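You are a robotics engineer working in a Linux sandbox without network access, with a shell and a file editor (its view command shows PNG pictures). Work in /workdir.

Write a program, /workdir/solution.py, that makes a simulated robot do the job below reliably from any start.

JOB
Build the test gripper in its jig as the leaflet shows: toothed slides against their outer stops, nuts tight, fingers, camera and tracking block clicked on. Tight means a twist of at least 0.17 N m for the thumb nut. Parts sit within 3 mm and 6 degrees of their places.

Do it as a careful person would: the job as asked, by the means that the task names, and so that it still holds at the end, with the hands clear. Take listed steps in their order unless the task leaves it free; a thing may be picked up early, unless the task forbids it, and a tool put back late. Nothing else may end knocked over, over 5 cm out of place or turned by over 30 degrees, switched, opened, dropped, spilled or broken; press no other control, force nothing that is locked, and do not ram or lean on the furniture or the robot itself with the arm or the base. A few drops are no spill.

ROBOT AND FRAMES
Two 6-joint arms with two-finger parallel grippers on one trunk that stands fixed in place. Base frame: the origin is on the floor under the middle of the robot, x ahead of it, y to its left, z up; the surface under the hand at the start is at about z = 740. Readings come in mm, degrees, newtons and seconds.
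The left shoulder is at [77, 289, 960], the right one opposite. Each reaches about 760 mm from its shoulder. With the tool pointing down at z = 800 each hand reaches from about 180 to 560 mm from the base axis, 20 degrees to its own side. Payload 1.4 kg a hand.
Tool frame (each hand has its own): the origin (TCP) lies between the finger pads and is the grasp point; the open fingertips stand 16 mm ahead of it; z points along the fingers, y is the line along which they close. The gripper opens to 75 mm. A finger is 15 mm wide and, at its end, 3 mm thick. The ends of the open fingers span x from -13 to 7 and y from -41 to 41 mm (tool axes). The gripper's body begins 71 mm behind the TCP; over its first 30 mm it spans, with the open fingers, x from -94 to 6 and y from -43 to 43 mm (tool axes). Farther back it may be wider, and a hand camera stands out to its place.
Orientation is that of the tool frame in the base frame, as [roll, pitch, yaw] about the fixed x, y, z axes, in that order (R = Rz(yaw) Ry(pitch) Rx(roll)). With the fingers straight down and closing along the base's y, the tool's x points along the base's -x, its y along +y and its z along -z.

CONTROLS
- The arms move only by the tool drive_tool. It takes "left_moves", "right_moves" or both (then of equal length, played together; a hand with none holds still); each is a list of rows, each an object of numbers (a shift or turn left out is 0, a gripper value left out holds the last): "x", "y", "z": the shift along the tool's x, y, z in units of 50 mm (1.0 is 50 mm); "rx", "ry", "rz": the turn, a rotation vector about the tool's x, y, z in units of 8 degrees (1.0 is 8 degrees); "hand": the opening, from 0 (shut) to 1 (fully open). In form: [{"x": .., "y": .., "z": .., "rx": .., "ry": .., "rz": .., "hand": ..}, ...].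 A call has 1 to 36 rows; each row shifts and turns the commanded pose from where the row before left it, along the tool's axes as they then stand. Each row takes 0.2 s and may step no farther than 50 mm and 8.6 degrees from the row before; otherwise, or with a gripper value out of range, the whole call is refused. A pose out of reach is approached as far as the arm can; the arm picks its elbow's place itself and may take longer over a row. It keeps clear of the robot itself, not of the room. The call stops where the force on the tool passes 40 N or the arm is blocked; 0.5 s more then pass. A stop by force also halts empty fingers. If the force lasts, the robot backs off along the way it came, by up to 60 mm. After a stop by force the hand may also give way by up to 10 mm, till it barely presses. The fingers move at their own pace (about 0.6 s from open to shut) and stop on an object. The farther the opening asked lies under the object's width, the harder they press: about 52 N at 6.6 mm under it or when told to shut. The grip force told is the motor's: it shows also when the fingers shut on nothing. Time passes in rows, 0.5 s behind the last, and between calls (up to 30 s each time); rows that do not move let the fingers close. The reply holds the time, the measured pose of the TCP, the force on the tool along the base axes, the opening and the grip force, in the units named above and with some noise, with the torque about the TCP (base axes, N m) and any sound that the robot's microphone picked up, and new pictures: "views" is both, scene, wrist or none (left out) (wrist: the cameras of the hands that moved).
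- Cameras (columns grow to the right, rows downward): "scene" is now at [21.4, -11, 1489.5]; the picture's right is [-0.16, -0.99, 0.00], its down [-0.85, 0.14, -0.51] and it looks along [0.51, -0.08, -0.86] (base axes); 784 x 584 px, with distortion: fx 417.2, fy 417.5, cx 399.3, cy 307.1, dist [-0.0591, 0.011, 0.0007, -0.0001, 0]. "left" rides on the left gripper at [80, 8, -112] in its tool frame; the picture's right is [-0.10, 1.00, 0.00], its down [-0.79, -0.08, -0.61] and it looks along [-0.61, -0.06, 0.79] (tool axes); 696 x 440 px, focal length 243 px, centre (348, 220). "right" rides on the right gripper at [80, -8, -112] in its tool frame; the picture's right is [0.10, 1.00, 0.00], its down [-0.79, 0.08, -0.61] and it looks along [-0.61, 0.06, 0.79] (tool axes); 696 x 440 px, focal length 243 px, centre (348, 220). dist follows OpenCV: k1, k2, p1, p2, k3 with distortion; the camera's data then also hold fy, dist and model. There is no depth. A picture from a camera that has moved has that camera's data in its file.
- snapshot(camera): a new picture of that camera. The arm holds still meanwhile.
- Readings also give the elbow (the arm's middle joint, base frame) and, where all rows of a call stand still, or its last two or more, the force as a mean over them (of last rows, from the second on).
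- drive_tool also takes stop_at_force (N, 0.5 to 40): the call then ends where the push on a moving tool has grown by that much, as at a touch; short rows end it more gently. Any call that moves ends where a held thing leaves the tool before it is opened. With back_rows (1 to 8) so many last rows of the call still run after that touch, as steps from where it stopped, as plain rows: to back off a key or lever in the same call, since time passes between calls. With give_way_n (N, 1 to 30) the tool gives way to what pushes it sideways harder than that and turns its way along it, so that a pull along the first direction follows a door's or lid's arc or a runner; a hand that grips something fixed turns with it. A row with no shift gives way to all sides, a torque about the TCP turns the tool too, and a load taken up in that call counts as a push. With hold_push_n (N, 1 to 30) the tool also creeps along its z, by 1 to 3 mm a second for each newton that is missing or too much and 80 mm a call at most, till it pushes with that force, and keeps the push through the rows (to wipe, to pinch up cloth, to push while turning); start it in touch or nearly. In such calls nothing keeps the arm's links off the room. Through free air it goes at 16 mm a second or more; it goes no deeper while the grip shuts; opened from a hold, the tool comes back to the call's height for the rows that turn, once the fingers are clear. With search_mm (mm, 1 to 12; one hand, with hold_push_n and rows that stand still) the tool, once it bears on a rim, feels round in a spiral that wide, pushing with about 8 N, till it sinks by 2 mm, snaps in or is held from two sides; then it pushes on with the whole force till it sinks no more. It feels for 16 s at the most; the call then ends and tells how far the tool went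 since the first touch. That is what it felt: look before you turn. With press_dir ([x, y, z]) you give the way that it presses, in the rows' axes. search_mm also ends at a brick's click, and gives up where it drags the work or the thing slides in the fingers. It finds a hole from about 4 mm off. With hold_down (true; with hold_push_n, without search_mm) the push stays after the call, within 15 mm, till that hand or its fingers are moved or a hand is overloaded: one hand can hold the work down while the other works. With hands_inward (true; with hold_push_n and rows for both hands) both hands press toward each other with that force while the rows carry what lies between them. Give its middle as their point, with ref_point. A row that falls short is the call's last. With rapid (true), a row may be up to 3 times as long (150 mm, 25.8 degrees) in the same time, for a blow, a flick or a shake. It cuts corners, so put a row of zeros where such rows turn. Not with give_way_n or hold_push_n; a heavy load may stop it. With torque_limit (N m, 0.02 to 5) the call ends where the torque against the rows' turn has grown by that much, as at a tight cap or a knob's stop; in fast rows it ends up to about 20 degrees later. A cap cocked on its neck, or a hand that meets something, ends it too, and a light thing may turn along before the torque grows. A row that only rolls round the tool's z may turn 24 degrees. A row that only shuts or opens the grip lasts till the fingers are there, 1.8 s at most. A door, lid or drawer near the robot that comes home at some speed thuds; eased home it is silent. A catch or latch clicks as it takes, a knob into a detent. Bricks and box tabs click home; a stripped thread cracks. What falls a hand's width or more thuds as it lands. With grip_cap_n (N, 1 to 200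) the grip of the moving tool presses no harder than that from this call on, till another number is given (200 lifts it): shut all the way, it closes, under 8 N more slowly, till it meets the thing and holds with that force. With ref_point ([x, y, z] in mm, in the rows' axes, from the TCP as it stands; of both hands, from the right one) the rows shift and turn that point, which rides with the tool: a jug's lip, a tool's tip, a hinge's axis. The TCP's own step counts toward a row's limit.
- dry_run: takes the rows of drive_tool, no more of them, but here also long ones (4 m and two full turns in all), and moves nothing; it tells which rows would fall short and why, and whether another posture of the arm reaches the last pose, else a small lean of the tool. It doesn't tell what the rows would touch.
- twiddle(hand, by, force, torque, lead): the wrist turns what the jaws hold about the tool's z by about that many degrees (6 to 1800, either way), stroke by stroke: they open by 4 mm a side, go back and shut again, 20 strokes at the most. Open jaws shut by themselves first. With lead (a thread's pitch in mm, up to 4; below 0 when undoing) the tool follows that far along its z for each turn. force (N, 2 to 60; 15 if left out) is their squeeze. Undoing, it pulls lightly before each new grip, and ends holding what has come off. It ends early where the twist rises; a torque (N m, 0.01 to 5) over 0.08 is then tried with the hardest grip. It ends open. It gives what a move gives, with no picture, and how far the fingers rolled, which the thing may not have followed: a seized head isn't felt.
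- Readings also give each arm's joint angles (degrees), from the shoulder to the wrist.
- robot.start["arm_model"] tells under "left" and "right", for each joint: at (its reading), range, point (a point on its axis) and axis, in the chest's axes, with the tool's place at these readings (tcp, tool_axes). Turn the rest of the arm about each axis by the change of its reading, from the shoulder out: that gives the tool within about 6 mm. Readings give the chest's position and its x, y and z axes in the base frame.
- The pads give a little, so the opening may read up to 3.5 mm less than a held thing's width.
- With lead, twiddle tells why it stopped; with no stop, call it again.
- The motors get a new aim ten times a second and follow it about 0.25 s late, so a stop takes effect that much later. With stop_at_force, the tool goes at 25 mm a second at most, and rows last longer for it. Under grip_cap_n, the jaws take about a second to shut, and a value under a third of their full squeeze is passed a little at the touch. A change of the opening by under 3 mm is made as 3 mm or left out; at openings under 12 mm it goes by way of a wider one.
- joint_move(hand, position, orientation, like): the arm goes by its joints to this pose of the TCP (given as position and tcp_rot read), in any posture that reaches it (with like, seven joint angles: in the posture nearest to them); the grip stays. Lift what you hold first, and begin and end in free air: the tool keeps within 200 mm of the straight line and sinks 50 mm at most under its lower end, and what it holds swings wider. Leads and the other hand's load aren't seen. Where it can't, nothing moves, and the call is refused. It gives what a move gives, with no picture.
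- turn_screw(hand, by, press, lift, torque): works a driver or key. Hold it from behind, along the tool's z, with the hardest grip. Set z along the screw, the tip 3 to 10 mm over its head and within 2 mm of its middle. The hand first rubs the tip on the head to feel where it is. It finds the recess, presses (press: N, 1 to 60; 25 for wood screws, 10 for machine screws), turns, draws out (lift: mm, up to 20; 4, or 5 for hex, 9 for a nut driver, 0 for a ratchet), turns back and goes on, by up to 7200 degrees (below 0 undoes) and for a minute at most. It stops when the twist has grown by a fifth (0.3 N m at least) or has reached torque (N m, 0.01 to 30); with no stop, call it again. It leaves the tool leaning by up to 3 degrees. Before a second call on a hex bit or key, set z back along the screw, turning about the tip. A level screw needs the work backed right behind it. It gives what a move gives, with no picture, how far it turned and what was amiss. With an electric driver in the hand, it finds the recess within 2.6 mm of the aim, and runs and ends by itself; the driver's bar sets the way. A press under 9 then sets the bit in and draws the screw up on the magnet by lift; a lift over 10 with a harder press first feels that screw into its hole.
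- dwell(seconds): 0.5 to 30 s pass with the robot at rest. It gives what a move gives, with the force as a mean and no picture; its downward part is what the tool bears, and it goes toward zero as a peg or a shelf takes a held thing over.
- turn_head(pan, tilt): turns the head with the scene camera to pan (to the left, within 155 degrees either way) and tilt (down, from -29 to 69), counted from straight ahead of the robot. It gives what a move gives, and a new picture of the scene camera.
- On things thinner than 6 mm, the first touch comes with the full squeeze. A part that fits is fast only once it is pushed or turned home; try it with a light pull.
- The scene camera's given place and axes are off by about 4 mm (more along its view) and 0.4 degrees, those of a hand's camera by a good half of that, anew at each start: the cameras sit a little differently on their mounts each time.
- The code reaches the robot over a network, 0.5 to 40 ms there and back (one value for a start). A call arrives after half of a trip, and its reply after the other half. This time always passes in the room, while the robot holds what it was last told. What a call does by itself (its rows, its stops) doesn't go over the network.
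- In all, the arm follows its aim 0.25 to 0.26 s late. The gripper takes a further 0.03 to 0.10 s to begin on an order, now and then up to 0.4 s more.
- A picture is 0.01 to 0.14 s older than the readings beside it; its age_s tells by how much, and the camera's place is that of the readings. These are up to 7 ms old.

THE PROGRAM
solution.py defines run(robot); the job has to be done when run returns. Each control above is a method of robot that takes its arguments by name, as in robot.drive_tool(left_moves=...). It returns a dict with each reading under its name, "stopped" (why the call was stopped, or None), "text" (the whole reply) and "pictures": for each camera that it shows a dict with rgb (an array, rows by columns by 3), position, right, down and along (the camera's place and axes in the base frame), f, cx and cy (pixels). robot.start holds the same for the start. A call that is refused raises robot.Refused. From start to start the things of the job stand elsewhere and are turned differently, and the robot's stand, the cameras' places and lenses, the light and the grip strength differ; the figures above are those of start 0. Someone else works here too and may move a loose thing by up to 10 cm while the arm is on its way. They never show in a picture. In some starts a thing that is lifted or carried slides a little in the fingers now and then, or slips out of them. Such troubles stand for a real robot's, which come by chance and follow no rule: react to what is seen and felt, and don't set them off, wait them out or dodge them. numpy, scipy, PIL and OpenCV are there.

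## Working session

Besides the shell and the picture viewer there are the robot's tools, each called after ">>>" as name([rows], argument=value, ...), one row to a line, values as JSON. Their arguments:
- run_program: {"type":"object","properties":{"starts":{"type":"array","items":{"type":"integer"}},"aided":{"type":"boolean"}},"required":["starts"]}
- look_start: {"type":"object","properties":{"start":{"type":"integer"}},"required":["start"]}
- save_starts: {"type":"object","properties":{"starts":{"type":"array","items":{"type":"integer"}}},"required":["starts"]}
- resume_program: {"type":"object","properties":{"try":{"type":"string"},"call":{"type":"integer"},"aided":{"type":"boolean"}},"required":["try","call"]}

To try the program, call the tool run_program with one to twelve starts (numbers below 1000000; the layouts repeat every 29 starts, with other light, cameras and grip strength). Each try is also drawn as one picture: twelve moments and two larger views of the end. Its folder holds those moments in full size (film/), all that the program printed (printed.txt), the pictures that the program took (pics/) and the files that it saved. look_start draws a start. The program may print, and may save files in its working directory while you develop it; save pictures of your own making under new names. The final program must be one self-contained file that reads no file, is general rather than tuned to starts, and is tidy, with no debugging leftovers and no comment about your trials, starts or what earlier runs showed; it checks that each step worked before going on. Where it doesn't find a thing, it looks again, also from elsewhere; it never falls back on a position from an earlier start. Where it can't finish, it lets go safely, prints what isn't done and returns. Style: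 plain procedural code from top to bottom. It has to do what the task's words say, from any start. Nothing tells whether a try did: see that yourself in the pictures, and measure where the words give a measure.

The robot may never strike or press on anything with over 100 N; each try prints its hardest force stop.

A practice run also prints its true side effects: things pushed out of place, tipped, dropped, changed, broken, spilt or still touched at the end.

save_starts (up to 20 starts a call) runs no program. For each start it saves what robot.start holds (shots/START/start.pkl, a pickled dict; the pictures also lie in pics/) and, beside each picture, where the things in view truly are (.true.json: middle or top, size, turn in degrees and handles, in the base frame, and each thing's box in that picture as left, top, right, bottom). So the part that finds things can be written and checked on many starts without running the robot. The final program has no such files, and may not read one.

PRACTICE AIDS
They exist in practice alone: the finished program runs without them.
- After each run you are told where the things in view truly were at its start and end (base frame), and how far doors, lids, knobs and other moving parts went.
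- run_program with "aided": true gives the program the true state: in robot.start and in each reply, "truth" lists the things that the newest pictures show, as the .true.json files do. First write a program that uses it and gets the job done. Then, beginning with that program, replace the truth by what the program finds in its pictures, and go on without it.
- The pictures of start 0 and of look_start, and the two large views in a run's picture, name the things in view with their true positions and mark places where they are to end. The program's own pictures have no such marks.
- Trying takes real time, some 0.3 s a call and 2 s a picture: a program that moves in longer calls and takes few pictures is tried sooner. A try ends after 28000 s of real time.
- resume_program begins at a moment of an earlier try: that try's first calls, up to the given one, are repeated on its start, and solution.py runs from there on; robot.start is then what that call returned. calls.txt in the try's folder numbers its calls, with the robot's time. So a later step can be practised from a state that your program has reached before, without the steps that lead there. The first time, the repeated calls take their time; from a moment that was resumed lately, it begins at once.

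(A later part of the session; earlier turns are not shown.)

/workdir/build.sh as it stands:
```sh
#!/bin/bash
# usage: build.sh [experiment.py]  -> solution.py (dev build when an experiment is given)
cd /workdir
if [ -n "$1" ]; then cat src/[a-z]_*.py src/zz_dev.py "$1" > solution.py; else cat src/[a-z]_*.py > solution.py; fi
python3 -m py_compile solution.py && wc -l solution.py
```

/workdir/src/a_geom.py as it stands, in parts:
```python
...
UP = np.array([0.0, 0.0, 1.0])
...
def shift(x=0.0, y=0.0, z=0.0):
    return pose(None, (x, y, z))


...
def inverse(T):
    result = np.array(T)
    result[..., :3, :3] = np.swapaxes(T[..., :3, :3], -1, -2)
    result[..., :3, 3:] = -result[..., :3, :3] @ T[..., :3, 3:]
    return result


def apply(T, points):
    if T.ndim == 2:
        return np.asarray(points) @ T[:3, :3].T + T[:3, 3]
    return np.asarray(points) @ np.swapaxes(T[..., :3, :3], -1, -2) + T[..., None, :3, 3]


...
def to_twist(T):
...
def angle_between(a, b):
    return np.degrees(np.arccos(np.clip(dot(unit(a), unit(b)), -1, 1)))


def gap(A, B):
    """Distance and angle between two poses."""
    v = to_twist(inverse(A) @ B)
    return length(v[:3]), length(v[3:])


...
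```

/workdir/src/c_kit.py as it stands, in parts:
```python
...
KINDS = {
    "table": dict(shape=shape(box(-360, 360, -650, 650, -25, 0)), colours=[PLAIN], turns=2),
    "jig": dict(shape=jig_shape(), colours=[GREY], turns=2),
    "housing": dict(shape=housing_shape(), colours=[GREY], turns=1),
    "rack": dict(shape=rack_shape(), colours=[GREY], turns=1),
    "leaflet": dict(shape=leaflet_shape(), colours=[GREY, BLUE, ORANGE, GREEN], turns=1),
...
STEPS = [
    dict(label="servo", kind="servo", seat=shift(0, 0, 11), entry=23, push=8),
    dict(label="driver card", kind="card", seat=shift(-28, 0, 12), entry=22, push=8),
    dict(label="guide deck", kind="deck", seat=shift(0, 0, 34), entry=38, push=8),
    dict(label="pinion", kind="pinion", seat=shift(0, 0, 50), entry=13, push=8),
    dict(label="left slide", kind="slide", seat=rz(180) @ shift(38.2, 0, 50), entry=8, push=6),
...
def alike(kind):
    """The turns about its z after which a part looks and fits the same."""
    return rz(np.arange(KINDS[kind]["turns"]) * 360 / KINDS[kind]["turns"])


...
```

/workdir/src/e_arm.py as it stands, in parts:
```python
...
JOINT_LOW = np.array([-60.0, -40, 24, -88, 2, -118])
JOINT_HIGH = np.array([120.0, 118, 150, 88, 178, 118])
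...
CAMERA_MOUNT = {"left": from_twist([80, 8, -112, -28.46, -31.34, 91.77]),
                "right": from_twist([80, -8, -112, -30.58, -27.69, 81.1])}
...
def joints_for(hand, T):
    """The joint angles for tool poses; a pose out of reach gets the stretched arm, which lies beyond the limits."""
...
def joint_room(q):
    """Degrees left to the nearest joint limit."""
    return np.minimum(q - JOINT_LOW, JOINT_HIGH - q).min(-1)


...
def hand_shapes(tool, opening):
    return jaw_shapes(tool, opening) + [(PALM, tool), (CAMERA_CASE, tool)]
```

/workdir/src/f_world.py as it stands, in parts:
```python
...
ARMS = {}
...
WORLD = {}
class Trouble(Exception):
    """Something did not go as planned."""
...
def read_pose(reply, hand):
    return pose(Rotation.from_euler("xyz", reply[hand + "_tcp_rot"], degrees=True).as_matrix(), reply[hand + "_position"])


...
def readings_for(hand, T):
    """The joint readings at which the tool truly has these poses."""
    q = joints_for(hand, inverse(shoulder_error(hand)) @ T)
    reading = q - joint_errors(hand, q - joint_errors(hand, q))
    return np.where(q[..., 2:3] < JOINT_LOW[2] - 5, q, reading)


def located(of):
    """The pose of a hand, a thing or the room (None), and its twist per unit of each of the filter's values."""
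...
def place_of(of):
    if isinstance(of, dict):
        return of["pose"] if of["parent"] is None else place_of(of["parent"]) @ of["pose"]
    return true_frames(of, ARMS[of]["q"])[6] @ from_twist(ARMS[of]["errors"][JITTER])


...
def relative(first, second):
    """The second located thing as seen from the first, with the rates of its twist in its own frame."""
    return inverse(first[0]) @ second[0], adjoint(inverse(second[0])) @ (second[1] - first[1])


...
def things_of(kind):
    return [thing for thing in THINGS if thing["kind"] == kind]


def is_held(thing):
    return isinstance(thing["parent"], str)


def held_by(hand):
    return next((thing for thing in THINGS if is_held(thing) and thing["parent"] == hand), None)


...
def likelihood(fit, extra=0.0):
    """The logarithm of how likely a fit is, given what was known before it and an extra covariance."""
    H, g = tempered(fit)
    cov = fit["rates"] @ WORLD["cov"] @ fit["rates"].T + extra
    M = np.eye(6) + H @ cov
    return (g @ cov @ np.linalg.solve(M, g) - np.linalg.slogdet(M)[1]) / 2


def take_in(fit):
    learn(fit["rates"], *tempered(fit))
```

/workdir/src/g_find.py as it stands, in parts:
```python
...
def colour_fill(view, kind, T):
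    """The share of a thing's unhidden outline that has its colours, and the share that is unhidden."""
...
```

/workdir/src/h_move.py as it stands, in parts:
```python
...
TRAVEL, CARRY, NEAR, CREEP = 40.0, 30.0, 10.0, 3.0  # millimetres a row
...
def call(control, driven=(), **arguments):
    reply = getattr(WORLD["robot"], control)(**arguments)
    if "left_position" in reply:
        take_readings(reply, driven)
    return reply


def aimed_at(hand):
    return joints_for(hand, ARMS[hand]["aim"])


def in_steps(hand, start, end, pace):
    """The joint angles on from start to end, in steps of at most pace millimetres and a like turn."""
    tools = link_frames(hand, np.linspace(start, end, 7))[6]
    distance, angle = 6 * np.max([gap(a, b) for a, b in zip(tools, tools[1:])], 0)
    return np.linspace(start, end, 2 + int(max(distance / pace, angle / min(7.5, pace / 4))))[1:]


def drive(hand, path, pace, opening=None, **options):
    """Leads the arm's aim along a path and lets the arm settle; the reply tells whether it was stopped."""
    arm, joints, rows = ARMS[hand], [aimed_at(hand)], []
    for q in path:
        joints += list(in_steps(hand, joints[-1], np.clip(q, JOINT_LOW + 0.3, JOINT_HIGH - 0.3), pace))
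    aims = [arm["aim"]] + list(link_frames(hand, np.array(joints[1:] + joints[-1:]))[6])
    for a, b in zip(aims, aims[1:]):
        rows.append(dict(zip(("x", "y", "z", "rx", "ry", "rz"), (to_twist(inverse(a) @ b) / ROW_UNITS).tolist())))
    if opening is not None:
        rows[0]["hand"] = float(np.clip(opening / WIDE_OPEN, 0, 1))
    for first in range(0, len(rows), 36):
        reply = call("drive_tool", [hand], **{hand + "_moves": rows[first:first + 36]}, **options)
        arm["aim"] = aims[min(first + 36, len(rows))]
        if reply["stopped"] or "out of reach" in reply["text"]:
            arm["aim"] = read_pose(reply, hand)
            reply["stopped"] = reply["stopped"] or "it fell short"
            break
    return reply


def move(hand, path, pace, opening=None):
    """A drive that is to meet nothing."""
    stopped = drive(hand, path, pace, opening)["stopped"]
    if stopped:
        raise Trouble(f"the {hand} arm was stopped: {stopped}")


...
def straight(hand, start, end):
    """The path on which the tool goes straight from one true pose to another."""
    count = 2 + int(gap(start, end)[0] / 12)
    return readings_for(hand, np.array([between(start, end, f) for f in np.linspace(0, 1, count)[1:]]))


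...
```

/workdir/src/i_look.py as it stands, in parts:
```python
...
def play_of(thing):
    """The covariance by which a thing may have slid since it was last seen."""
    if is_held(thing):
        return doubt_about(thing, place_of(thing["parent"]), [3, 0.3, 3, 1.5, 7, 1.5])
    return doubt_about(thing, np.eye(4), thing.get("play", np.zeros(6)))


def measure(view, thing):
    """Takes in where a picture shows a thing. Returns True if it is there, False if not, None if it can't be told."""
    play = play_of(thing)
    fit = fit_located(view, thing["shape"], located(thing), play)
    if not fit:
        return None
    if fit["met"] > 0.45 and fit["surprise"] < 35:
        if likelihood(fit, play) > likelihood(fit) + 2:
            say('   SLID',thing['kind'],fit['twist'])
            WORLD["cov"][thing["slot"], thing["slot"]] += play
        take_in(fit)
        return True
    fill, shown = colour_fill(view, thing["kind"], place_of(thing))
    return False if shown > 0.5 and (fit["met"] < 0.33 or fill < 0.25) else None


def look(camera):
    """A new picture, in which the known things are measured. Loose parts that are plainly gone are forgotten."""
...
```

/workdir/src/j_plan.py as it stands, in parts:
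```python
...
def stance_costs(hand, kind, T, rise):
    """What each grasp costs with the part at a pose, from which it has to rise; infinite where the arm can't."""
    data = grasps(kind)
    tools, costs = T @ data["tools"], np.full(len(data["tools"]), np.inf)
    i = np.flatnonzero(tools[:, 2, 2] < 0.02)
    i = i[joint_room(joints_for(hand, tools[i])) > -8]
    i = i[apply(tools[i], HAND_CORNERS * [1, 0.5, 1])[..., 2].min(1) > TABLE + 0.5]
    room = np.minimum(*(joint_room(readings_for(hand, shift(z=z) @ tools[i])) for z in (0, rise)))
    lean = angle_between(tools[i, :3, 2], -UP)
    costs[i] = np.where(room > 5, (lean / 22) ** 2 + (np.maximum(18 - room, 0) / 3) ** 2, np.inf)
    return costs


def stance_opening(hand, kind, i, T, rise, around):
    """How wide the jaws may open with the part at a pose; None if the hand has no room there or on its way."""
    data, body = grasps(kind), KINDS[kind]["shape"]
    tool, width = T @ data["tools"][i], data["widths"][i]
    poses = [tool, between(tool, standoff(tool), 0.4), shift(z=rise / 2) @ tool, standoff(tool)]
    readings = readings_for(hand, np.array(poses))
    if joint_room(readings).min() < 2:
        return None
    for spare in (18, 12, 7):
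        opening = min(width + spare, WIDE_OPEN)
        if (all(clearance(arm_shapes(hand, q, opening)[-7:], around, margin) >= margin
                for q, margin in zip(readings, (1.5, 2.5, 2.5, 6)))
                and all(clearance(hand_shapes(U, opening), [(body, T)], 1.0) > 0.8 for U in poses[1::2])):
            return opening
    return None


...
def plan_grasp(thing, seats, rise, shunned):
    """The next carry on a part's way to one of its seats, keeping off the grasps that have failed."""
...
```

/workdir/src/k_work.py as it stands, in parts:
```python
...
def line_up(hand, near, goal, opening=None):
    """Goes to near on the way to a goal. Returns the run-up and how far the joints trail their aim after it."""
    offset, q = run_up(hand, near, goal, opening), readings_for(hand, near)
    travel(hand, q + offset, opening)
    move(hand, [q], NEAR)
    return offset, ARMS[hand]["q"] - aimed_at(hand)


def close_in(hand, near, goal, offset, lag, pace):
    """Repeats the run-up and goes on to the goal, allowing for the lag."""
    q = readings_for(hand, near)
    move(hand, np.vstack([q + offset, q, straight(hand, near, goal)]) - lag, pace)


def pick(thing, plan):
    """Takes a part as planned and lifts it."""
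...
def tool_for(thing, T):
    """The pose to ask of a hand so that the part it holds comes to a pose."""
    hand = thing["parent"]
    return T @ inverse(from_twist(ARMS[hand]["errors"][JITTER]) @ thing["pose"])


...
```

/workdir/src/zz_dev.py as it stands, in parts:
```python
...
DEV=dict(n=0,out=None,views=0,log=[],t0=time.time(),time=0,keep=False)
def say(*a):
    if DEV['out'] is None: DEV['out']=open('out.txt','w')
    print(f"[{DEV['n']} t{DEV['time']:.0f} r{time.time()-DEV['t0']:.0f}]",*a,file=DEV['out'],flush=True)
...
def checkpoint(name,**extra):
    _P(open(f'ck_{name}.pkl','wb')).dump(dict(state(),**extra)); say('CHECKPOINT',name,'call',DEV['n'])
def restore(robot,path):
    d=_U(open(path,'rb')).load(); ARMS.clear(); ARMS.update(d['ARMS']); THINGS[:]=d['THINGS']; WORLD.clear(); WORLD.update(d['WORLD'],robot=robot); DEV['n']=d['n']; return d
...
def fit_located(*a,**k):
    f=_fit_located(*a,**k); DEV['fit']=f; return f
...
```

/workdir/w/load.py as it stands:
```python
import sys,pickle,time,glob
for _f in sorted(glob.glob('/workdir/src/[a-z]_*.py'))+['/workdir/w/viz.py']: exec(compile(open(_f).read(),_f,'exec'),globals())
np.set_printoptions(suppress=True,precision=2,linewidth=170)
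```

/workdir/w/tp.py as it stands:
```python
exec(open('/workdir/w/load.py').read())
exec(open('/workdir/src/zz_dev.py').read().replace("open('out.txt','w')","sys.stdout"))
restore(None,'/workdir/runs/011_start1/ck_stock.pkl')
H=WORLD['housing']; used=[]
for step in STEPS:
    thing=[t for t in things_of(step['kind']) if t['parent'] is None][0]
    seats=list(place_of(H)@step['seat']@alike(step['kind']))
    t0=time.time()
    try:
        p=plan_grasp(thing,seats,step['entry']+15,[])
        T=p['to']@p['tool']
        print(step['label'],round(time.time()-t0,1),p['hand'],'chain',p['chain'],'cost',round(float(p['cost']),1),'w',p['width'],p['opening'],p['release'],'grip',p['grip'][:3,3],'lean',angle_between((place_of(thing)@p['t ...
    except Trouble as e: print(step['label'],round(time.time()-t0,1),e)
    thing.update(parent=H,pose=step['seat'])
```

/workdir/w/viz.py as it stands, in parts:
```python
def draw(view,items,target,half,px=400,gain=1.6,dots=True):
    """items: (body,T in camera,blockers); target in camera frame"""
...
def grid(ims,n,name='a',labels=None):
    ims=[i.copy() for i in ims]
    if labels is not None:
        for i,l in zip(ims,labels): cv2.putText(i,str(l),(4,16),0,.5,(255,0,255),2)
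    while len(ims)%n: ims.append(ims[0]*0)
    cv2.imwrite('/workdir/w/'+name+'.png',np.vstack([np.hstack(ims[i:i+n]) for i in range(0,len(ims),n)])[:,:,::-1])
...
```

>>> resume_program(try="013_start1", call=69)

```text
start 1: the program ran to its end; ended at 177 s after 12 calls; force stops 0; side effects: gr motor is still touched; picture: runs/017_start1/film.png
truly, at the start (base frame, mm): servo motor middle [469.0, 337.0, 766.0], turned 31.0 degrees; driver card middle [565.0, -164.0, 762.0], turned -90.0 degrees; guide deck middle [630.0, 305.0, 752.0], turned -179.0 degrees; brass pinion middle [438.0, 280.0, 749.0], turned -162.0 degrees; toothed slide middle [308.0, -115.0, 753.0], turned 87.0 degrees; toothed slide middle [389.0, -154.0, 753.0], turned -72.0 degrees; slotted cover middle [636.0, 80.0, 748.0], turned 60.0 degrees; rubber fingertip middle [327.0, -257.0, 749.0], turned 153.0 degrees; rubber fingertip middle [436.0, -248.0, 749.0], turned 61.0 degrees; thumb nut middle [325.0, 151.0, 748.0], turned 24.0 degrees; gripper finger middle [656.0, -189.0, 748.0], turned -105.0 degrees; thumb nut middle [297.0, -32.0, 748.0], turned 36.0 degrees; gripper finger middle [603.0, -277.0, 751.0], turned 89.0 degrees; wrist camera middle [495.0, -158.0, 752.0], turned 62.0 degrees; tracking block middle [439.0, 457.0, 752.0], turned -127.0 degrees; gripper housing middle [495.0, 30.0, 779.0], turned -90.0 degrees
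truly, at the end (base frame, mm): servo motor middle [502.0, 19.0, 800.0], turned -90.0 degrees; driver card middle [565.0, -164.0, 762.0], turned -90.0 degrees; toothed slide middle [308.0, -115.0, 753.0], turned 87.0 degrees; toothed slide middle [389.0, -154.0, 753.0], turned -72.0 degrees; slotted cover middle [636.0, 80.0, 748.0], turned 60.0 degrees; rubber fingertip middle [327.0, -257.0, 749.0], turned 153.0 degrees; rubber fingertip middle [436.0, -248.0, 749.0], turned 61.0 degrees; thumb nut middle [325.0, 151.0, 748.0], turned 24.0 degrees; gripper finger middle [656.0, -189.0, 748.0], turned -105.0 degrees; thumb nut middle [297.0, -32.0, 748.0], turned 36.0 degrees; gripper finger middle [603.0, -277.0, 751.0], turned 89.0 degrees; wrist camera middle [495.0, -158.0, 752.0], turned 62.0 degrees; tracking block middle [439.0, 457.0, 752.0], turned -127.0 degrees; gripper housing middle [495.0, 30.0, 779.0], turned -90.0 degrees; gripper leaflet middle [827.0, 10.0, 873.0], turned -88.0 degrees
```

```bash
cd /workdir; ./o
```

```text
/workdir/runs/017_start1
[71 t166 r3] [-0.8  -1.74 -2.78  3.11 -1.1  -1.2 ] [-0.12  0.18 -0.22  0.3  -0.19 -0.13] miss [-1.31 -0.21 29.8  -0.21  0.09  0.07] sd [1.47 1.6  1.32 0.51 0.52 0.71] F [ 0.3 -0.2 -0.6]
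[72 t166 r3]    SLID servo [ 3.9   0.23  2.15  0.15 -7.33 -1.24]
[72 t166 r3]   look left hous67 jig?37 rack68 cove72 serv54 
[72 t166 r3] miss [ 1.44  0.29 31.55  0.02 -7.07 -1.01] sd [0.65 0.29 1.03 0.43 0.55 0.66] F [ 0.3 -0.2 -0.6]
[72 t166 r3] CHECKPOINT hover call 72
[73 t170 r5] miss [ 4.38  8.   24.59  1.98 -0.23  0.05] sd [1.35 1.33 1.45 0.51 0.6  0.7 ] F [-7.8  5.1  4.4]
[74 t170 r6]    SLID servo [-4.97 -0.69  0.05 -0.89  7.45  0.15]
[74 t170 r6]   look left hous?40/25 jig?23/14 cove53/10 serv56 
[74 t170 r6] miss [-1.9   3.73 23.78  0.54  7.43  0.52] sd [0.79 0.57 1.11 0.44 0.53 0.81] F [-7.8  5.1  4.4]
[75 t173 r7] miss [ 2.55  6.2  24.6   0.98 -0.55  0.03] sd [1.36 1.36 1.34 0.51 0.58 0.83] F [ 2.5 -1.6  0. ]
[76 t173 r7]   look left hous67 jig?35 cove71 serv61 
[76 t173 r7] miss [ 3.    9.47 26.46  1.41 -1.02  0.04] sd [0.47 0.23 0.68 0.31 0.39 0.6 ] F [ 2.5 -1.6  0. ]
[77 t174 r8] 10 miss [ 2.73  8.03 24.75  1.88 -0.97 -0.07] sd [0.82 0.74 0.89 0.35 0.41 0.62] F [-0.2  0.   4.2]
[78 t175 r8] 0 miss [ 2.3   8.17 24.12  1.98 -1.06 -0.04] sd [0.85 0.78 0.91 0.35 0.42 0.62] F [ 0.5 -0.5  8.3]
[79 t176 r8] -5 miss [ 2.5   8.08 23.72  1.98 -1.06 -0.04] sd [0.85 0.79 0.91 0.35 0.42 0.62] F [0.2 0.5 8.9]
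[80 t177 r9] -12 miss [ 2.29  8.29 23.02  2.17 -1.04 -0.  ] sd [0.88 0.82 0.92 0.36 0.42 0.63] F [-1.2 -0.3 10.1]
[81 t177 r9]   look left hous65 jig?36 cove71 serv63 
[81 t177 r9] miss [ 2.13  8.13 24.16  2.21 -0.94 -0.  ] sd [0.39 0.2  0.54 0.27 0.31 0.47] F [-1.2 -0.3 10.1]
```

```bash
cd /workdir; cat > w/v.py <<'E'
"""v.py RUN kind half n1 n2 ... : zoomed views (raw on top, overlay below)"""
exec(open('/workdir/w/load.py').read())
def load_view(run,n):
    d=pickle.load(open(glob.glob(f'/workdir/runs/{int(run):03d}_*/v{int(n):04d}.pkl')[0],'rb'))
    rgb=cv2.imdecode(d['png'],1)
    v=dict(rgb=rgb,smooth=cv2.GaussianBlur(rgb.astype(np.float32),(0,0),0.6),f=d['f'],centre=d['centre'],told=d['told'],fields={},camera=d['camera'])
    back=inverse(d['C']); S=[(KINDS[k]['shape'],T) for k,T in d['things']]; names=[k for k,T in d['things']]
    for h,(T,o) in d['hands'].items():
        for b,U in hand_shapes(T,o)[:3]: S.append((b,back@U)); names.append('hand')
    return v,S,names,d
if __name__=='__main__':
    run,kind,half=sys.argv[1],sys.argv[2],float(sys.argv[3]); top=[];bot=[]; ns=sys.argv[4:]
    px=min(560,1500//len(ns))
    for n in ns:
        v,S,names,d=load_view(run,n)
        items=[(b,T,[p for j,p in enumerate(S) if j!=i]) for i,(b,T) in enumerate(S) if names[i] not in('table','leaflet')]
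        if kind=='tcp': c=(inverse(d['C'])@d['hands'][d['camera']][0]@shift(z=12))[:3,3]
        else: c=min([apply(T,b['centre']) for (b,T),k in zip(S,names) if k==kind],key=length)
        top.append(draw(v,items,c,half,px,dots=False)); bot.append(draw(v,items,c,half,px))
    grid(top+bot,len(ns),'a',ns+ns)
E
python3 w/v.py 17 servo 55 72 74 76
```

```text
(no output)
```

View /workdir/w/a.png

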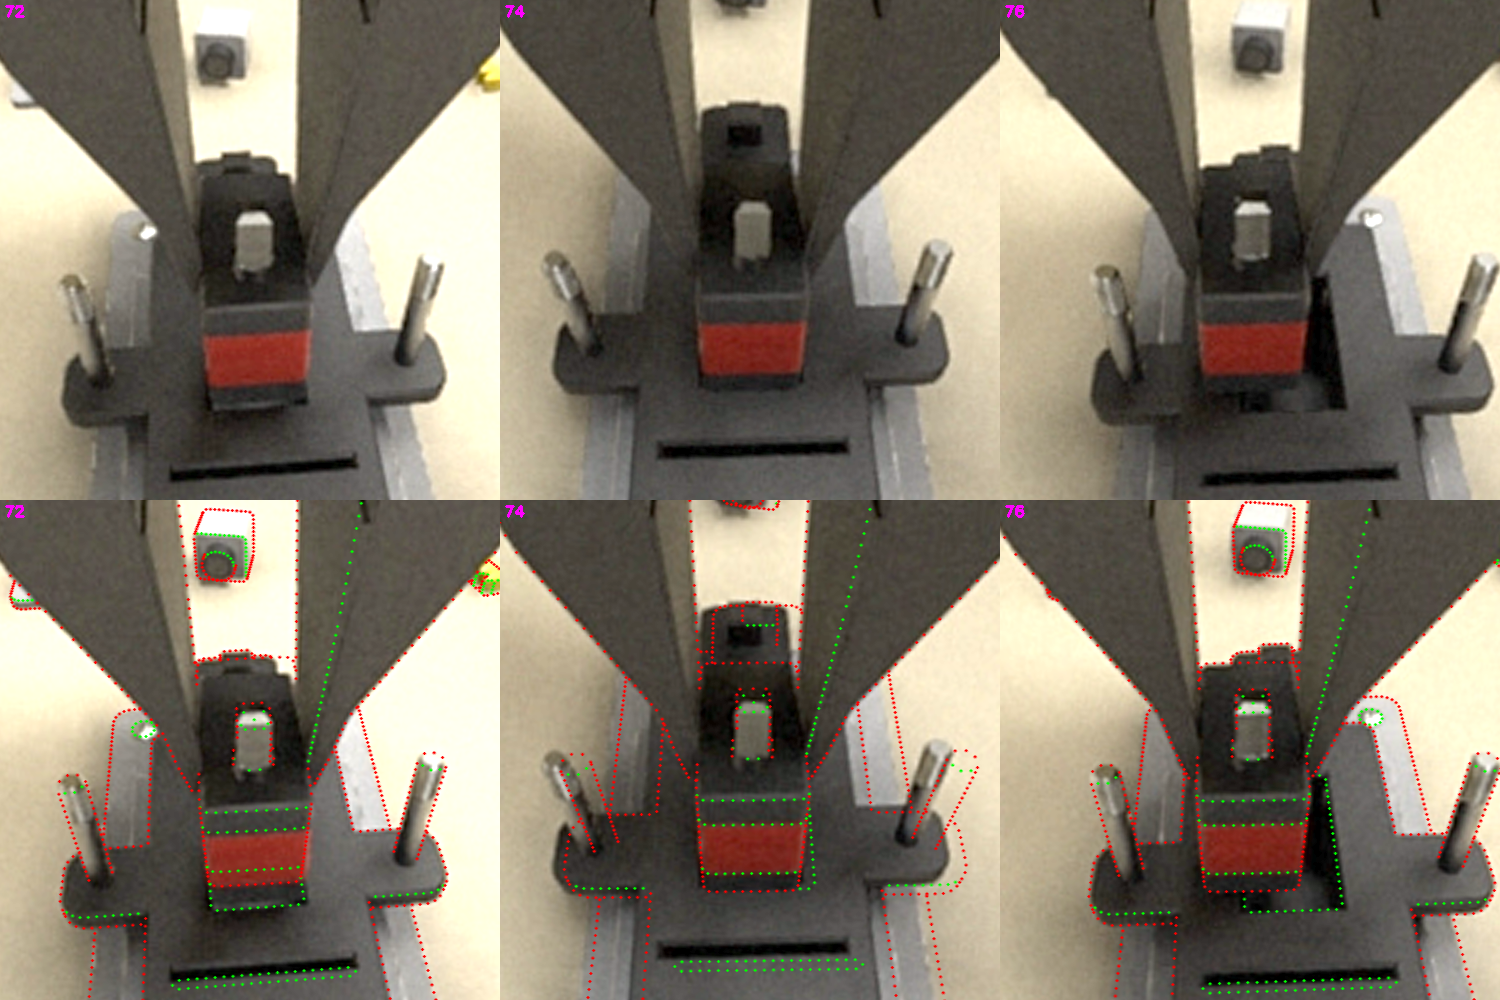

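```bash
cd /workdir; cat > w/tq.py <<'E'
exec(open('/workdir/w/v.py').read().replace("__name__=='__main__'","0"))
for n in (72,74,76,81):
    v,S,names,d=load_view(17,n)
    T=d['told']@inverse(CAMERA_MOUNT['left']); print(n,joints_for('left',T),T[:3,3],d['hands']['left'][0][:3,3],joints_for('left',d['hands']['left'][0]))
E
python3 w/tq.py; cat runs/017_start1/calls.txt | tail -14; ls runs/017_start1 runs/017_start1/pics; cat runs/017_start1/pics/*.json | head -30
```

```text
72 [ 32.91  62.71  43.72  66.12  78.96 -51.63] [490.23  24.01 823.99] [491.08  29.19 822.46] [ 33.52  64.65  40.36  69.7   81.73 -56.32]
74 [ 35.34  77.75  16.22  80.65  86.01 -48.51] [496.76  16.47 815.1 ] [494.45  22.59 814.24] [ 36.01  79.3   13.76  84.25  88.58 -52.92]
76 [ 33.06  62.55  45.48  62.23  79.43 -50.64] [497.08  19.05 818.04] [499.4   23.35 817.83] [ 33.64  64.4   41.97  65.65  82.16 -55.27]
81 [ 33.23  60.94  49.31  59.23  79.87 -50.5 ] [495.88  19.46 815.01] [497.5   24.33 815.7 ] [ 33.83  62.37  46.44  62.54  82.66 -55.11]
68 160.0 s drive_tool
69 160.0 s snapshot
70 165.0 s drive_tool
71 166.3 s drive_tool
72 166.3 s snapshot
73 169.9 s drive_tool
74 169.9 s snapshot
75 172.8 s drive_tool
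76 172.9 s snapshot
77 174.2 s drive_tool
78 175.1 s drive_tool
79 176.0 s drive_tool
80 177.0 s drive_tool
81 177.0 s snapshot
runs/017_start1:
calls.txt
ck_hover.pkl
film
film.png
out.txt
pics
printed.txt
solution.py
v0072.pkl
v0074.pkl
v0076.pkl
v0081.pkl

runs/017_start1/pics:
091_left.json
091_left.png
094_left.json
094_left.png
097_left.json
097_left.png
099_left.json
099_left.png
104_left.json
104_left.png
{"position": [380.5, 291.0, 905.3], "right": [-0.5153, 0.8564, -0.0312], "down": [0.5616, 0.3648, 0.7427], "along": [0.6475, 0.3652, -0.6689], "f": 243.3, "cx": 348.0, "cy": 220.0, "age_s": 0.03}{"position": [491.3, 128.0, 914.5], "right": [0.9999, -0.014, 0.0067], "down": [-0.014, -0.6288, 0.7774], "along": [-0.0066, -0.7774, -0.629], "f": 243.3, "cx": 348.0, "cy": 220.0, "age_s": 0.03}{"position": [492.5, 108.8, 917.4], "right": [0.9993, 0.0087, 0.0359], "down": [-0.0188, -0.718, 0.6958], "along": [0.0318, -0.696, -0.7174], "f": 243.3, "cx": 348.0, "cy": 220.0, "age_s": 0.045}{"position": [493.5, 124.4, 906.9], "right": [0.9991, 0.0017, 0.0407], "down": [-0.0309, -0.6172, 0.7863], "along": [0.0265, -0.7868, -0.6166], "f": 243.3, "cx": 348.0, "cy": 220.0, "age_s": 0.026}{"position": [490.9, 124.9, 903.7], "right": [0.9984, 0.0026, 0.0554], "down": [-0.042, -0.6164, 0.7863], "along": [0.0362, -0.7874, -0.6153], "f": 243.3, "cx": 348.0, "cy": 220.0, "age_s": 0.038}
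```

```bash
cd /workdir; python3 - <<'E'
s=open('src/j_plan.py').read()
old=s[s.index("    room = np.minimum(*(joint_room"):s.index("def stance_opening")]
new='''    q = np.array([readings_for(hand, shift(z=z) @ tools[i]) for z in (0, rise)])
    room, stretch = joint_room(q).min(0), np.maximum(80 - q[..., 2].min(0), 0)
    lean = angle_between(tools[i, :3, 2], -UP)
    costs[i] = np.where(room > 5, (lean / 25) ** 2 + (np.maximum(18 - room, 0) / 3) ** 2 + (stretch / 17) ** 3, np.inf)
    return costs


'''
s=s.replace(old,new)
open('src/j_plan.py','w').write(s)
s=open('src/h_move.py').read()
s=s.replace('''        joints += list(in_steps(hand, joints[-1], np.clip(q, JOINT_LOW + 0.3, JOINT_HIGH - 0.3), pace))''','''        if joint_room(q) < -1:
            raise Trouble(f"the {hand} arm can't reach as far as it should")
        joints += list(in_steps(hand, joints[-1], q, pace))''')
open('src/h_move.py','w').write(s)
s=open('src/i_look.py').read()
old=s[s.index("def measure(view, thing):"):s.index("    fill, shown = colour_fill(view, thing[\"kind\"], place_of(thing))")]
new='''def is_good(fit):
    return bool(fit) and fit["met"] > 0.45 and fit["surprise"] < 35


def measure(view, thing):
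    """Takes in where a picture shows a thing. Returns True if it is there, False if not, None if it can't be told."""
    fit, play = fit_located(view, thing["shape"], located(thing)), play_of(thing)
    if not fit:
        return None
    slid = fit_located(view, thing["shape"], located(thing), play) if play.any() else None
    if is_good(slid) and slid["met"] > fit["met"] + 0.05 and likelihood(slid, play) > likelihood(slid) + 2:
        say('   SLID',thing['kind'],slid['twist'],fit['met'],slid['met'])
        WORLD["cov"][thing["slot"], thing["slot"]] += play
        fit = slid
    DEV['fit']=fit
    if is_good(fit):
        take_in(fit)
        return True
'''
s=s.replace(old,new)
open('src/i_look.py','w').write(s)
E
cat >> src/zz_dev.py <<'E'
def rel(thing,step):
    H=WORLD['housing']; T,rates=relative(located(H),located(thing))
    seat=min(step['seat']@alike(step['kind']),key=lambda S:gap(S,T)[1])
    return f"miss {to_twist(inverse(seat)@T)} sd {np.sqrt(np.diag(rates@WORLD['cov']@rates.T))} F {ARMS[thing['parent']]['force'] if is_held(thing) else ''}"
def brief(p):
    T=p['to']@p['tool']; return f"plan {p['hand']} chain {p['chain']} cost {float(p['cost']):.1f} w {p['width']} {p['opening']} {p['release']} grip {p['grip'][:3,3]} tcp {p['tool'][:3,3]} lean {angle_between(T[:3,2],-UP):.0f} q {readings_for(p['hand'],T).round()}"
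E
cat > x/4.py <<'E'
def run(robot):
    restore(robot,'/workdir/runs/011_start1/ck_stock.pkl')
    try:
        step=STEPS[0]; thing=things_of(step['kind'])[0]; H=WORLD['housing']
        seats=list(shift(z=3)@place_of(H)@step['seat']@alike(step['kind']))
        plan=plan_grasp(thing,seats,step['entry']+25,[]); say(brief(plan)); h=plan['hand']
        pick(thing,plan)
        seat=step['seat']@alike(step['kind'])[plan['seat']]
        at=lambda z: tool_for(thing,place_of(H)@shift(z=z)@seat)
        e=step['entry']
        offset,lag=line_up(h,at(e+7),at(0)); say(offset,lag,rel(thing,step))
        look(h); say(rel(thing,step))
        checkpoint('hover',plan=plan,offset=offset,lag=lag)
        close_in(h,at(e+7),at(e+3),offset,lag,NEAR); say(rel(thing,step))
        look(h); say(rel(thing,step))
        close_in(h,at(e+7),at(e-4),offset,lag,NEAR); say(rel(thing,step))
        look(h); say(rel(thing,step))
        for z in (10,0,-5,-12):
            move(h,straight(h,place_of(h),at(z))[-1:]-lag,NEAR); say(z,rel(thing,step))
        look(h); say(rel(thing,step))
    except Exception: say(traceback.format_exc())
E
./build.sh x/4.py; python3 w/tp.py
```

```text
1986 solution.py
servo 0.3 left chain 1 cost 15.2 w 22 40 40 grip [10.  0. 30.] lean 30.0 30.0 [ 27.  52.  74.  37.  61. -54.]
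driver card 0.2 right chain 1 cost 18.3 w 8 26 20 grip [ 0.  0. 31.] lean 39.0 40.0 [ 45.  53.  75.  20. 115.  40.]
guide deck 0.1 left chain 1 cost 4.4 w 54 72 72 grip [-28.   0.  15.] lean 30.0 30.0 [ 23.  49.  79.  37.  60. -58.]
pinion 0.5 left chain 1 cost 8.8 w 14 32 32 grip [ 0.   0.  14.5] lean 20.0 20.0 [ 20.  56.  65.  55.  68. 100.]
left slide 0.5 right chain 1 cost 35.2 w 9.9 27.9 27.9 grip [ 0.   0.  20.5] lean 40.0 40.0 [ 32.  57.  61.  37.  54. -48.]
right slide 0.3 right chain 2 cost 3.0 w 9.9 27.9 27.9 grip [ 0.   0.  20.5] lean 0.0 0.0 [ 52.  47.  88.  45.  87. -96.]
cover 0.4 left chain 1 cost 18.6 w 22.7 40.7 40.7 grip [ 0.  0. 11.] lean 40.0 40.0 [ 37.  37.  99.   8. 111.  35.]
far thumb nut 0.5 left chain 1 cost 5.9 w 25 43 43 grip [ 0.   0.  11.5] lean 30.0 30.0 [30. 47. 77. 24. 95. 19.]
near thumb nut 0.3 left chain 1 cost 2.4 w 25 43 43 grip [ 0.   0.  11.5] lean 0.0 0.0 [ 39.  50.  70.  58.  87. -91.]
tracking block 1.6 left chain 2 cost 3.9 w 24.0 42.0 42.0 grip [ 0.  0. 13.] lean 30.0 30.0 [ 42.  34. 118.  -4.  79. -10.]
wrist camera 0.6 right chain 2 cost 1.3 w 24 42 42 grip [ 0.   0.  12.5] lean 10.0 10.0 [ -6.  31. 119.  29.  98.  86.]
left finger 0.7 right chain 2 cost 9.4 w 18.2 36.2 36.2 grip [0.  0.  8.5] lean 22.0 30.0 [  6.  34. 116.  34. 117.  99.]
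right finger 0.6 right chain 2 cost 13.5 w 8.1 26.1 26.1 grip [-9.  0. 44.] lean 50.0 40.0 [23. 52. 90. 42. 47. 84.]
left fingertip 0.1 right chain 1 cost 14.1 w 14 32 32 grip [ 0.  0. 10.] lean 40.0 40.0 [ 45.  48.  68.  32. 115.  39.]
right fingertip 0.0 left chain 1 cost 16.9 w 22 40 40 grip [ 0.  0. 10.] lean 50.0 50.0 [ 23.  42.  82.  28.  43. -51.]
```

>>> resume_program(try="011_start1", call=61)

```text
start 1: the program ran to its end; ended at 176 s after 20 calls; force stops 0; side effects: gr motor is still touched; picture: runs/018_start1/film.png
truly, at the start (base frame, mm): servo motor middle [469.0, 337.0, 766.0], turned 31.0 degrees; driver card middle [565.0, -164.0, 762.0], turned -90.0 degrees; guide deck middle [630.0, 305.0, 752.0], turned -179.0 degrees; brass pinion middle [438.0, 280.0, 749.0], turned -162.0 degrees; toothed slide middle [308.0, -115.0, 753.0], turned 87.0 degrees; toothed slide middle [389.0, -154.0, 753.0], turned -72.0 degrees; slotted cover middle [636.0, 80.0, 748.0], turned 60.0 degrees; rubber fingertip middle [327.0, -257.0, 749.0], turned 153.0 degrees; rubber fingertip middle [436.0, -248.0, 749.0], turned 61.0 degrees; thumb nut middle [325.0, 151.0, 748.0], turned 24.0 degrees; gripper finger middle [656.0, -189.0, 748.0], turned -105.0 degrees; thumb nut middle [297.0, -32.0, 748.0], turned 36.0 degrees; gripper finger middle [603.0, -277.0, 751.0], turned 89.0 degrees; wrist camera middle [495.0, -158.0, 752.0], turned 62.0 degrees; tracking block middle [439.0, 457.0, 752.0], turned -127.0 degrees; gripper housing middle [495.0, 30.0, 779.0], turned -90.0 degrees
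truly, at the end (base frame, mm): servo motor middle [495.0, 20.0, 777.0], turned -91.0 degrees; driver card middle [565.0, -164.0, 762.0], turned -90.0 degrees; guide deck middle [630.0, 305.0, 752.0], turned -179.0 degrees; brass pinion middle [438.0, 280.0, 749.0], turned -162.0 degrees; toothed slide middle [308.0, -115.0, 753.0], turned 87.0 degrees; toothed slide middle [389.0, -154.0, 753.0], turned -72.0 degrees; slotted cover middle [636.0, 80.0, 748.0], turned 60.0 degrees; rubber fingertip middle [327.0, -257.0, 749.0], turned 153.0 degrees; rubber fingertip middle [436.0, -248.0, 749.0], turned 61.0 degrees; thumb nut middle [325.0, 151.0, 748.0], turned 24.0 degrees; gripper finger middle [656.0, -189.0, 748.0], turned -105.0 degrees; thumb nut middle [297.0, -32.0, 748.0], turned 36.0 degrees; gripper finger middle [603.0, -277.0, 751.0], turned 89.0 degrees; wrist camera middle [495.0, -158.0, 752.0], turned 62.0 degrees; gripper housing middle [495.0, 30.0, 779.0], turned -90.0 degrees; gripper leaflet middle [827.0, 10.0, 873.0], turned -88.0 degrees
```

```bash
cd /workdir; ./o
```

```text
/workdir/runs/018_start1
[61 t0 r1] plan left chain 1 cost 9.4 w 22 40 40 grip [10.  0. 30.] tcp [ 3.2   0.   38.78] lean 30 q [ 27.  52.  73.  38.  61. -54.]
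[64 t154 r2]   look left deck76 serv79 bloc58 pini62 
[66 t157 r3]   look left deck74 cove87 serv77 bloc61 pini65 
[66 t157 r3]   at grasp: miss [3.28 1.58 0.68 0.03 0.23 0.27] F [-0.7  0.7  0.1]
[67 t158 r4]   width 21.3 22 55.1 F [-1.  -0.2 -0.1]
[68 t160 r4]   in hand before [ 2.65 -0.04  2.23 -0.04 -0.23  0.03]
[69 t160 r5]    SLID servo [-2.45  0.34 -3.89  0.21  2.08  0.99] 0.40060247047846376 0.7373848800278099
[69 t160 r5]   look left deck80 serv74 bloc56 pini68 
[69 t160 r5]   in hand True [ 0.2   0.18 -1.67  0.15  1.85  1.02] [0.75 0.31 0.6  0.38 0.46 0.62]
[71 t167 r7] [-0.8  -1.74 -1.7   2.63 -1.1  -1.2 ] [-0.18 -0.04 -0.31  0.52 -0.2  -0.37] miss [-1.27  0.62 32.15  0.03 -0.03 -0.18] sd [1.52 1.63 1.26 0.53 0.57 0.65] F [ 1.  -0.3 -0.2]
[72 t167 r8]    SLID servo [-1.17  0.27 -2.31  0.27  1.92  0.2 ] 0.3563510658525443 0.6533816600726577
[72 t167 r8]   look left hous69 jig?45 rack80 cove78 serv65 
[72 t167 r8] miss [-3.43  1.72 29.7   0.41  2.13  0.13] sd [0.73 0.27 0.49 0.39 0.54 0.6 ] F [ 1.  -0.3 -0.2]
[72 t167 r8] CHECKPOINT hover call 72
[73 t169 r9] miss [-0.7   0.03 27.1  -0.05  0.16 -0.03] sd [0.96 0.76 0.77 0.42 0.56 0.61] F [-0.4  0.1  0.6]
[74 t169 r9]   look left hous71 jig47 rack74 cove78 serv61 
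[74 t169 r9] miss [-0.62  0.42 27.2   0.03  0.07  0.01] sd [0.55 0.21 0.37 0.29 0.4  0.45] F [-0.4  0.1  0.6]
[75 t172 r10] miss [-0.82  0.32 19.76 -0.2  -0.04  0.13] sd [0.76 0.62 0.63 0.32 0.41 0.47] F [-0.8  1.6 -0.7]
[76 t172 r11]   look left hous70 jig?45 rack72 cove76 serv59 
[76 t172 r11] miss [-0.46  0.33 20.06 -0.28 -0.05  0.28] sd [0.48 0.19 0.32 0.25 0.35 0.38] F [-0.8  1.6 -0.7]
[77 t173 r11] 10 miss [-0.42  0.25  9.72 -0.18 -0.07  0.21] sd [0.73 0.66 0.61 0.29 0.37 0.4 ] F [1.5 0.1 0.6]
[78 t174 r12] 0 miss [-0.71  0.72  0.89 -0.18 -0.08  0.3 ] sd [0.79 0.77 0.67 0.3  0.37 0.41] F [0.3 0.  0.8]
[79 t175 r12] -5 miss [-0.41  0.72  0.59 -0.18 -0.08  0.3 ] sd [0.8  0.77 0.68 0.3  0.37 0.41] F [-0.1  0.3  2.4]
[80 t176 r13] -12 miss [-0.03  0.57  0.16 -0.25 -0.18  0.35] sd [0.8  0.78 0.68 0.3  0.37 0.41] F [-0.9 -0.2  5.5]
[81 t176 r13]   look left hous66 jig?45 rack76 cove80 serv57 
[81 t176 r13] miss [ 0.07  0.43  0.74 -0.24 -0.16  0.53] sd [0.45 0.18 0.29 0.23 0.32 0.34] F [-0.9 -0.2  5.5]
```

```bash
cd /workdir; python3 w/v.py 18 tcp 40 66 69 72 81
```

```text
(no output)
```

View /workdir/w/a.png

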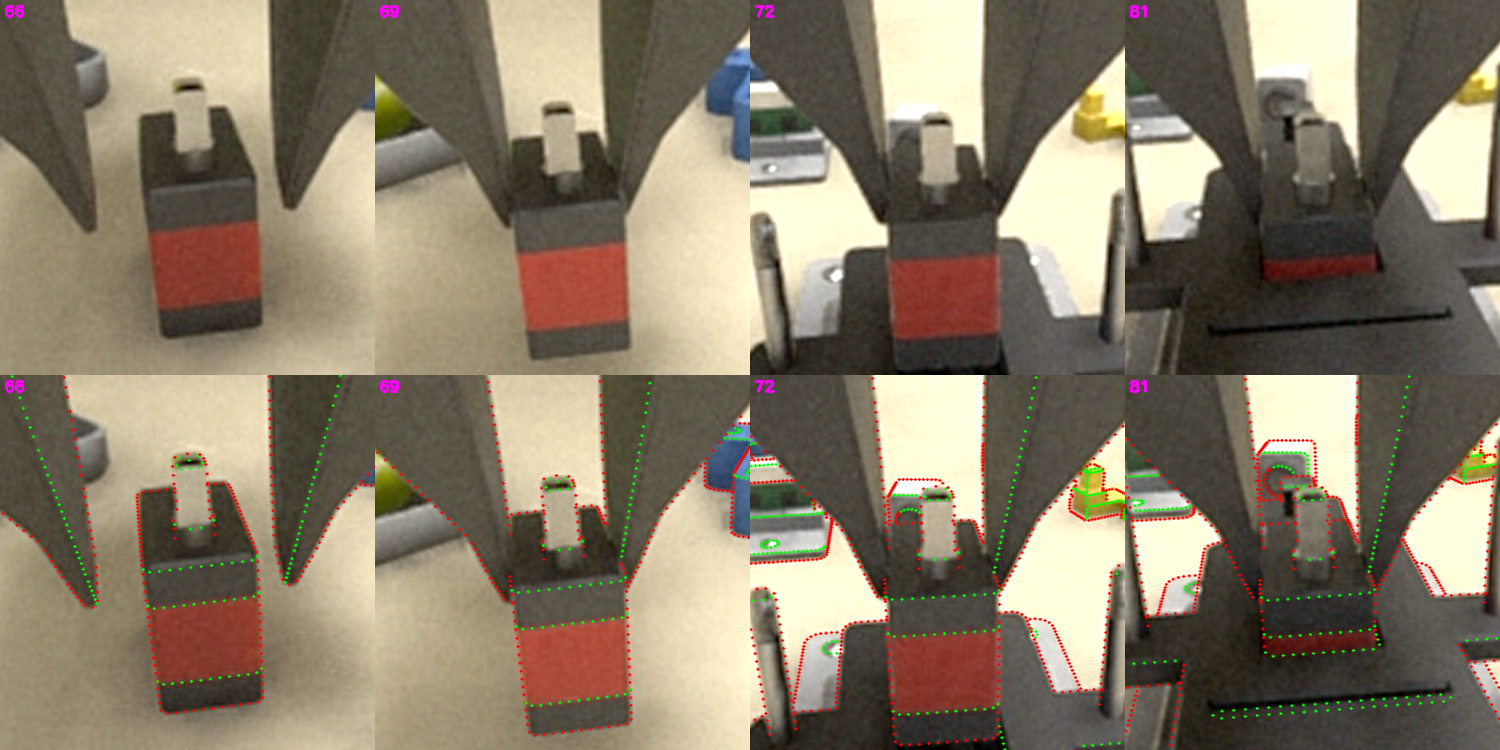

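```bash
cd /workdir
cat > x/5.py <<'E'
def run(robot):
    d=restore(robot,'/workdir/runs/018_start1/ck_hover.pkl'); plan=d['plan']; offset=d['offset']; lag=d['lag']
    try:
        step=STEPS[0]; h=plan['hand']; thing=held_by(h); H=WORLD['housing']
        seat=step['seat']; e=step['entry']
        for dx,dy in ((2.5,0),(0,-2.5),(-2,2)):
            at=lambda z: tool_for(thing,place_of(H)@shift(dx,dy,z)@seat)
            close_in(h,at(e+7),at(e-1),offset,lag,NEAR); say(dx,dy,rel(thing,step))
            look(h); say(rel(thing,step))
            down=(-UP@read_pose(DEV['last'] if 'left_position' in DEV['last'] else dict(left_position=[0,0,0],left_tcp_rot=Rotation.from_matrix(place_of(h)[:3,:3]).as_euler('xyz',degrees=True)),h)[:3,:3])
            r=call('drive_tool',[h],left_moves=[{}]*3,hold_push_n=6,search_mm=4,press_dir=down.tolist())
            say(rel(thing,step)); ARMS[h]['aim']=read_pose(r,h)
            look(h); say(rel(thing,step))
            r=call('drive_tool',[h],left_moves=[{}]*3); say('still',rel(thing,step))
            move(h,straight(h,place_of(h),shift(z=25)@place_of(h)),NEAR); say('up',rel(thing,step),ARMS[h]['q']-aimed_at(h))
            offset,lag=line_up(h,at(e+7),at(0)); say(lag)
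    except Exception: say(traceback.format_exc())
E
./build.sh x/5.py
```

```text
1982 solution.py
```

>>> resume_program(try="018_start1", call=72)

```text
start 1: the program ran to its end; ended at 240 s after 24 calls; force stops 0; side effects: gr motor is still touched; picture: runs/019_start1/film.png
truly, at the start (base frame, mm): servo motor middle [469.0, 337.0, 766.0], turned 31.0 degrees; driver card middle [565.0, -164.0, 762.0], turned -90.0 degrees; guide deck middle [630.0, 305.0, 752.0], turned -179.0 degrees; brass pinion middle [438.0, 280.0, 749.0], turned -162.0 degrees; toothed slide middle [308.0, -115.0, 753.0], turned 87.0 degrees; toothed slide middle [389.0, -154.0, 753.0], turned -72.0 degrees; slotted cover middle [636.0, 80.0, 748.0], turned 60.0 degrees; rubber fingertip middle [327.0, -257.0, 749.0], turned 153.0 degrees; rubber fingertip middle [436.0, -248.0, 749.0], turned 61.0 degrees; thumb nut middle [325.0, 151.0, 748.0], turned 24.0 degrees; gripper finger middle [656.0, -189.0, 748.0], turned -105.0 degrees; thumb nut middle [297.0, -32.0, 748.0], turned 36.0 degrees; gripper finger middle [603.0, -277.0, 751.0], turned 89.0 degrees; wrist camera middle [495.0, -158.0, 752.0], turned 62.0 degrees; tracking block middle [439.0, 457.0, 752.0], turned -127.0 degrees; gripper housing middle [495.0, 30.0, 779.0], turned -90.0 degrees
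truly, at the end (base frame, mm): servo motor middle [493.0, 31.0, 801.0], turned -91.0 degrees; driver card middle [565.0, -164.0, 762.0], turned -90.0 degrees; guide deck middle [630.0, 305.0, 752.0], turned -179.0 degrees; brass pinion middle [438.0, 280.0, 749.0], turned -162.0 degrees; toothed slide middle [308.0, -115.0, 753.0], turned 87.0 degrees; toothed slide middle [389.0, -154.0, 753.0], turned -72.0 degrees; slotted cover middle [636.0, 80.0, 748.0], turned 60.0 degrees; rubber fingertip middle [327.0, -257.0, 749.0], turned 153.0 degrees; rubber fingertip middle [436.0, -248.0, 749.0], turned 61.0 degrees; thumb nut middle [325.0, 151.0, 748.0], turned 24.0 degrees; gripper finger middle [656.0, -189.0, 748.0], turned -105.0 degrees; thumb nut middle [297.0, -32.0, 748.0], turned 36.0 degrees; gripper finger middle [603.0, -277.0, 751.0], turned 89.0 degrees; wrist camera middle [495.0, -158.0, 752.0], turned 62.0 degrees; gripper housing middle [495.0, 30.0, 779.0], turned -90.0 degrees; gripper leaflet middle [827.0, 10.0, 873.0], turned -88.0 degrees
```

```bash
cd /workdir; ./o 500
```

```text
/workdir/runs/019_start1
[73 t169 r8] 2.5 0 miss [ 2.24  0.21 22.52 -0.1  -0.04  0.02] sd [0.98 0.79 0.78 0.42 0.56 0.61] F [ 0.  -0.1  1. ]
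[74 t169 r8]    SLID servo [ 1.54 -0.1   7.17 -0.14 -4.01  0.29] 0.38552912230745384 0.6174511247121135
[74 t169 r8]   look left hous71 jig46 rack71 cove78 serv62 
[74 t169 r8] miss [ 3.52  0.25 29.68 -0.23 -4.04  0.34] sd [0.69 0.24 0.46 0.36 0.53 0.57] F [ 0.  -0.1  1. ]
[75 t187 r15]   TEXT None ['the left tool went since the first touch: [0.1, -0.6, -1.8]']
[75 t187 r15] miss [ 3.86  2.55 18.97  0.15 -7.78  0.74] sd [1.05 0.94 0.83 0.41 0.56 0.6 ] F [-3.9  0.6  6.4]
[76 t187 r16]   look left hous68/23 jig48 rack71 cove80 serv58 
[76 t187 r16] miss [ 6.49  0.83 21.04  0.03 -8.51  0.49] sd [0.54 0.2  0.36 0.27 0.38 0.43] F [-3.9  0.6  6.4]
[77 t188 r17] still miss [ 6.16  1.31 20.61  0.01 -8.48  0.53] sd [0.71 0.51 0.57 0.3  0.39 0.44] F [-2.9  2.3  6.5]
[78 t190 r17] up miss [-0.28 -0.69 22.51 -0.36 -6.27  0.6 ] sd [0.83 0.74 0.68 0.32 0.41 0.45] F [-1.4  0.4 -0.4] [ 0.16  2.04  1.09 -1.62  1.8  -0.41]
[80 t192 r18] [-0.34  0.56 -0.24  1.21  2.11 -0.39]
[81 t194 r19] 0 -2.5 miss [-2.53  0.62 23.61  0.78  0.55  0.19] sd [1.17 1.27 1.   0.39 0.45 0.48] F [0.9 1.5 8.6]
[82 t194 r19]   look left hous67 jig47 rack81 cove74 serv56 
[82 t194 r19] miss [-4.21  2.18 24.42  0.96  0.89  0.5 ] sd [0.47 0.18 0.32 0.23 0.32 0.36] F [0.9 1.5 8.6]
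[83 t211 r26]   TEXT None ['the left tool went since the first touch: [0.7, -0.2, 0.2]']
[83 t211 r26] miss [-5.17  6.27 23.92  3.89 -3.82 -0.56] sd [1.   1.09 0.83 0.33 0.37 0.41] F [ 0.9 -0.5  7.5]
[84 t211 r27]   look left hous67/25 jig47 rack75 cove80 serv57 
[84 t211 r27] miss [-1.34  4.75 25.02  3.8  -4.41 -1.08] sd [0.41 0.17 0.29 0.21 0.27 0.32] F [ 0.9 -0.5  7.5]
[85 t212 r27] still miss [-2.05  5.02 24.7   3.81 -4.41 -1.  ] sd [0.62 0.5  0.53 0.24 0.29 0.34] F [-0.3 -1.   6.6]
[86 t213 r28] up miss [-16.19  -8.65  25.78   0.38  -1.25  -1.06] sd [0.85 0.9  0.73 0.29 0.32 0.36] F [-4.9  0.2  0.9] [-0.23  2.24  0.53  2.07  1.2  -0.8 ]
[88 t216 r29] [-0.76  0.24  0.06  2.73  1.36 -0.39]
[89 t218 r30] -2 2 miss [-8.59  0.37 23.71 -0.6   1.44  0.49] sd [1.09 1.23 0.97 0.35 0.36 0.38] F [0.3 1.1 9.9]
[90 t218 r31]   look left hous65 jig47 rack80 cove71 serv59 
[90 t218 r31] miss [-10.85   1.82  24.45  -0.42   1.87   0.83] sd [0.37 0.16 0.27 0.19 0.25 0.29] F [0.3 1.1 9.9]
[91 t235 r38]   TEXT None ['the left tool went since the first touch: [1.0, 1.0, 0.2]']
[91 t235 r38] miss [-11.61   3.98  24.62   0.79  -0.21  -0.18] sd [0.78 0.81 0.69 0.26 0.29 0.33] F [ 2.5 -1.7  8.2]
[92 t235 r40]   look left hous70 jig47 rack75 cove74 serv62 
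[92 t235 r40] miss [-10.78   3.52  24.83   0.65  -0.37  -0.28] sd [0.34 0.15 0.25 0.18 0.23 0.27] F [ 2.5 -1.7  8.2]
[93 t236 r40] still miss [-11.39   3.78  24.67   0.7   -0.43  -0.15] sd [0.58 0.51 0.51 0.21 0.25 0.29] F [0.7 0.  8.1]
[94 t238 r41] up miss [-18.85  -8.4   26.43  -2.05   1.6   -0.23] sd [0.76 0.8  0.67 0.25 0.28 0.31] F [-4.8  1.8  0.3] [ 0.1   1.98  1.34  0.1   0.62 -0.12]
[96 t240 r41] [-0.41  0.43  0.05  1.47  0.42  0.13]
```

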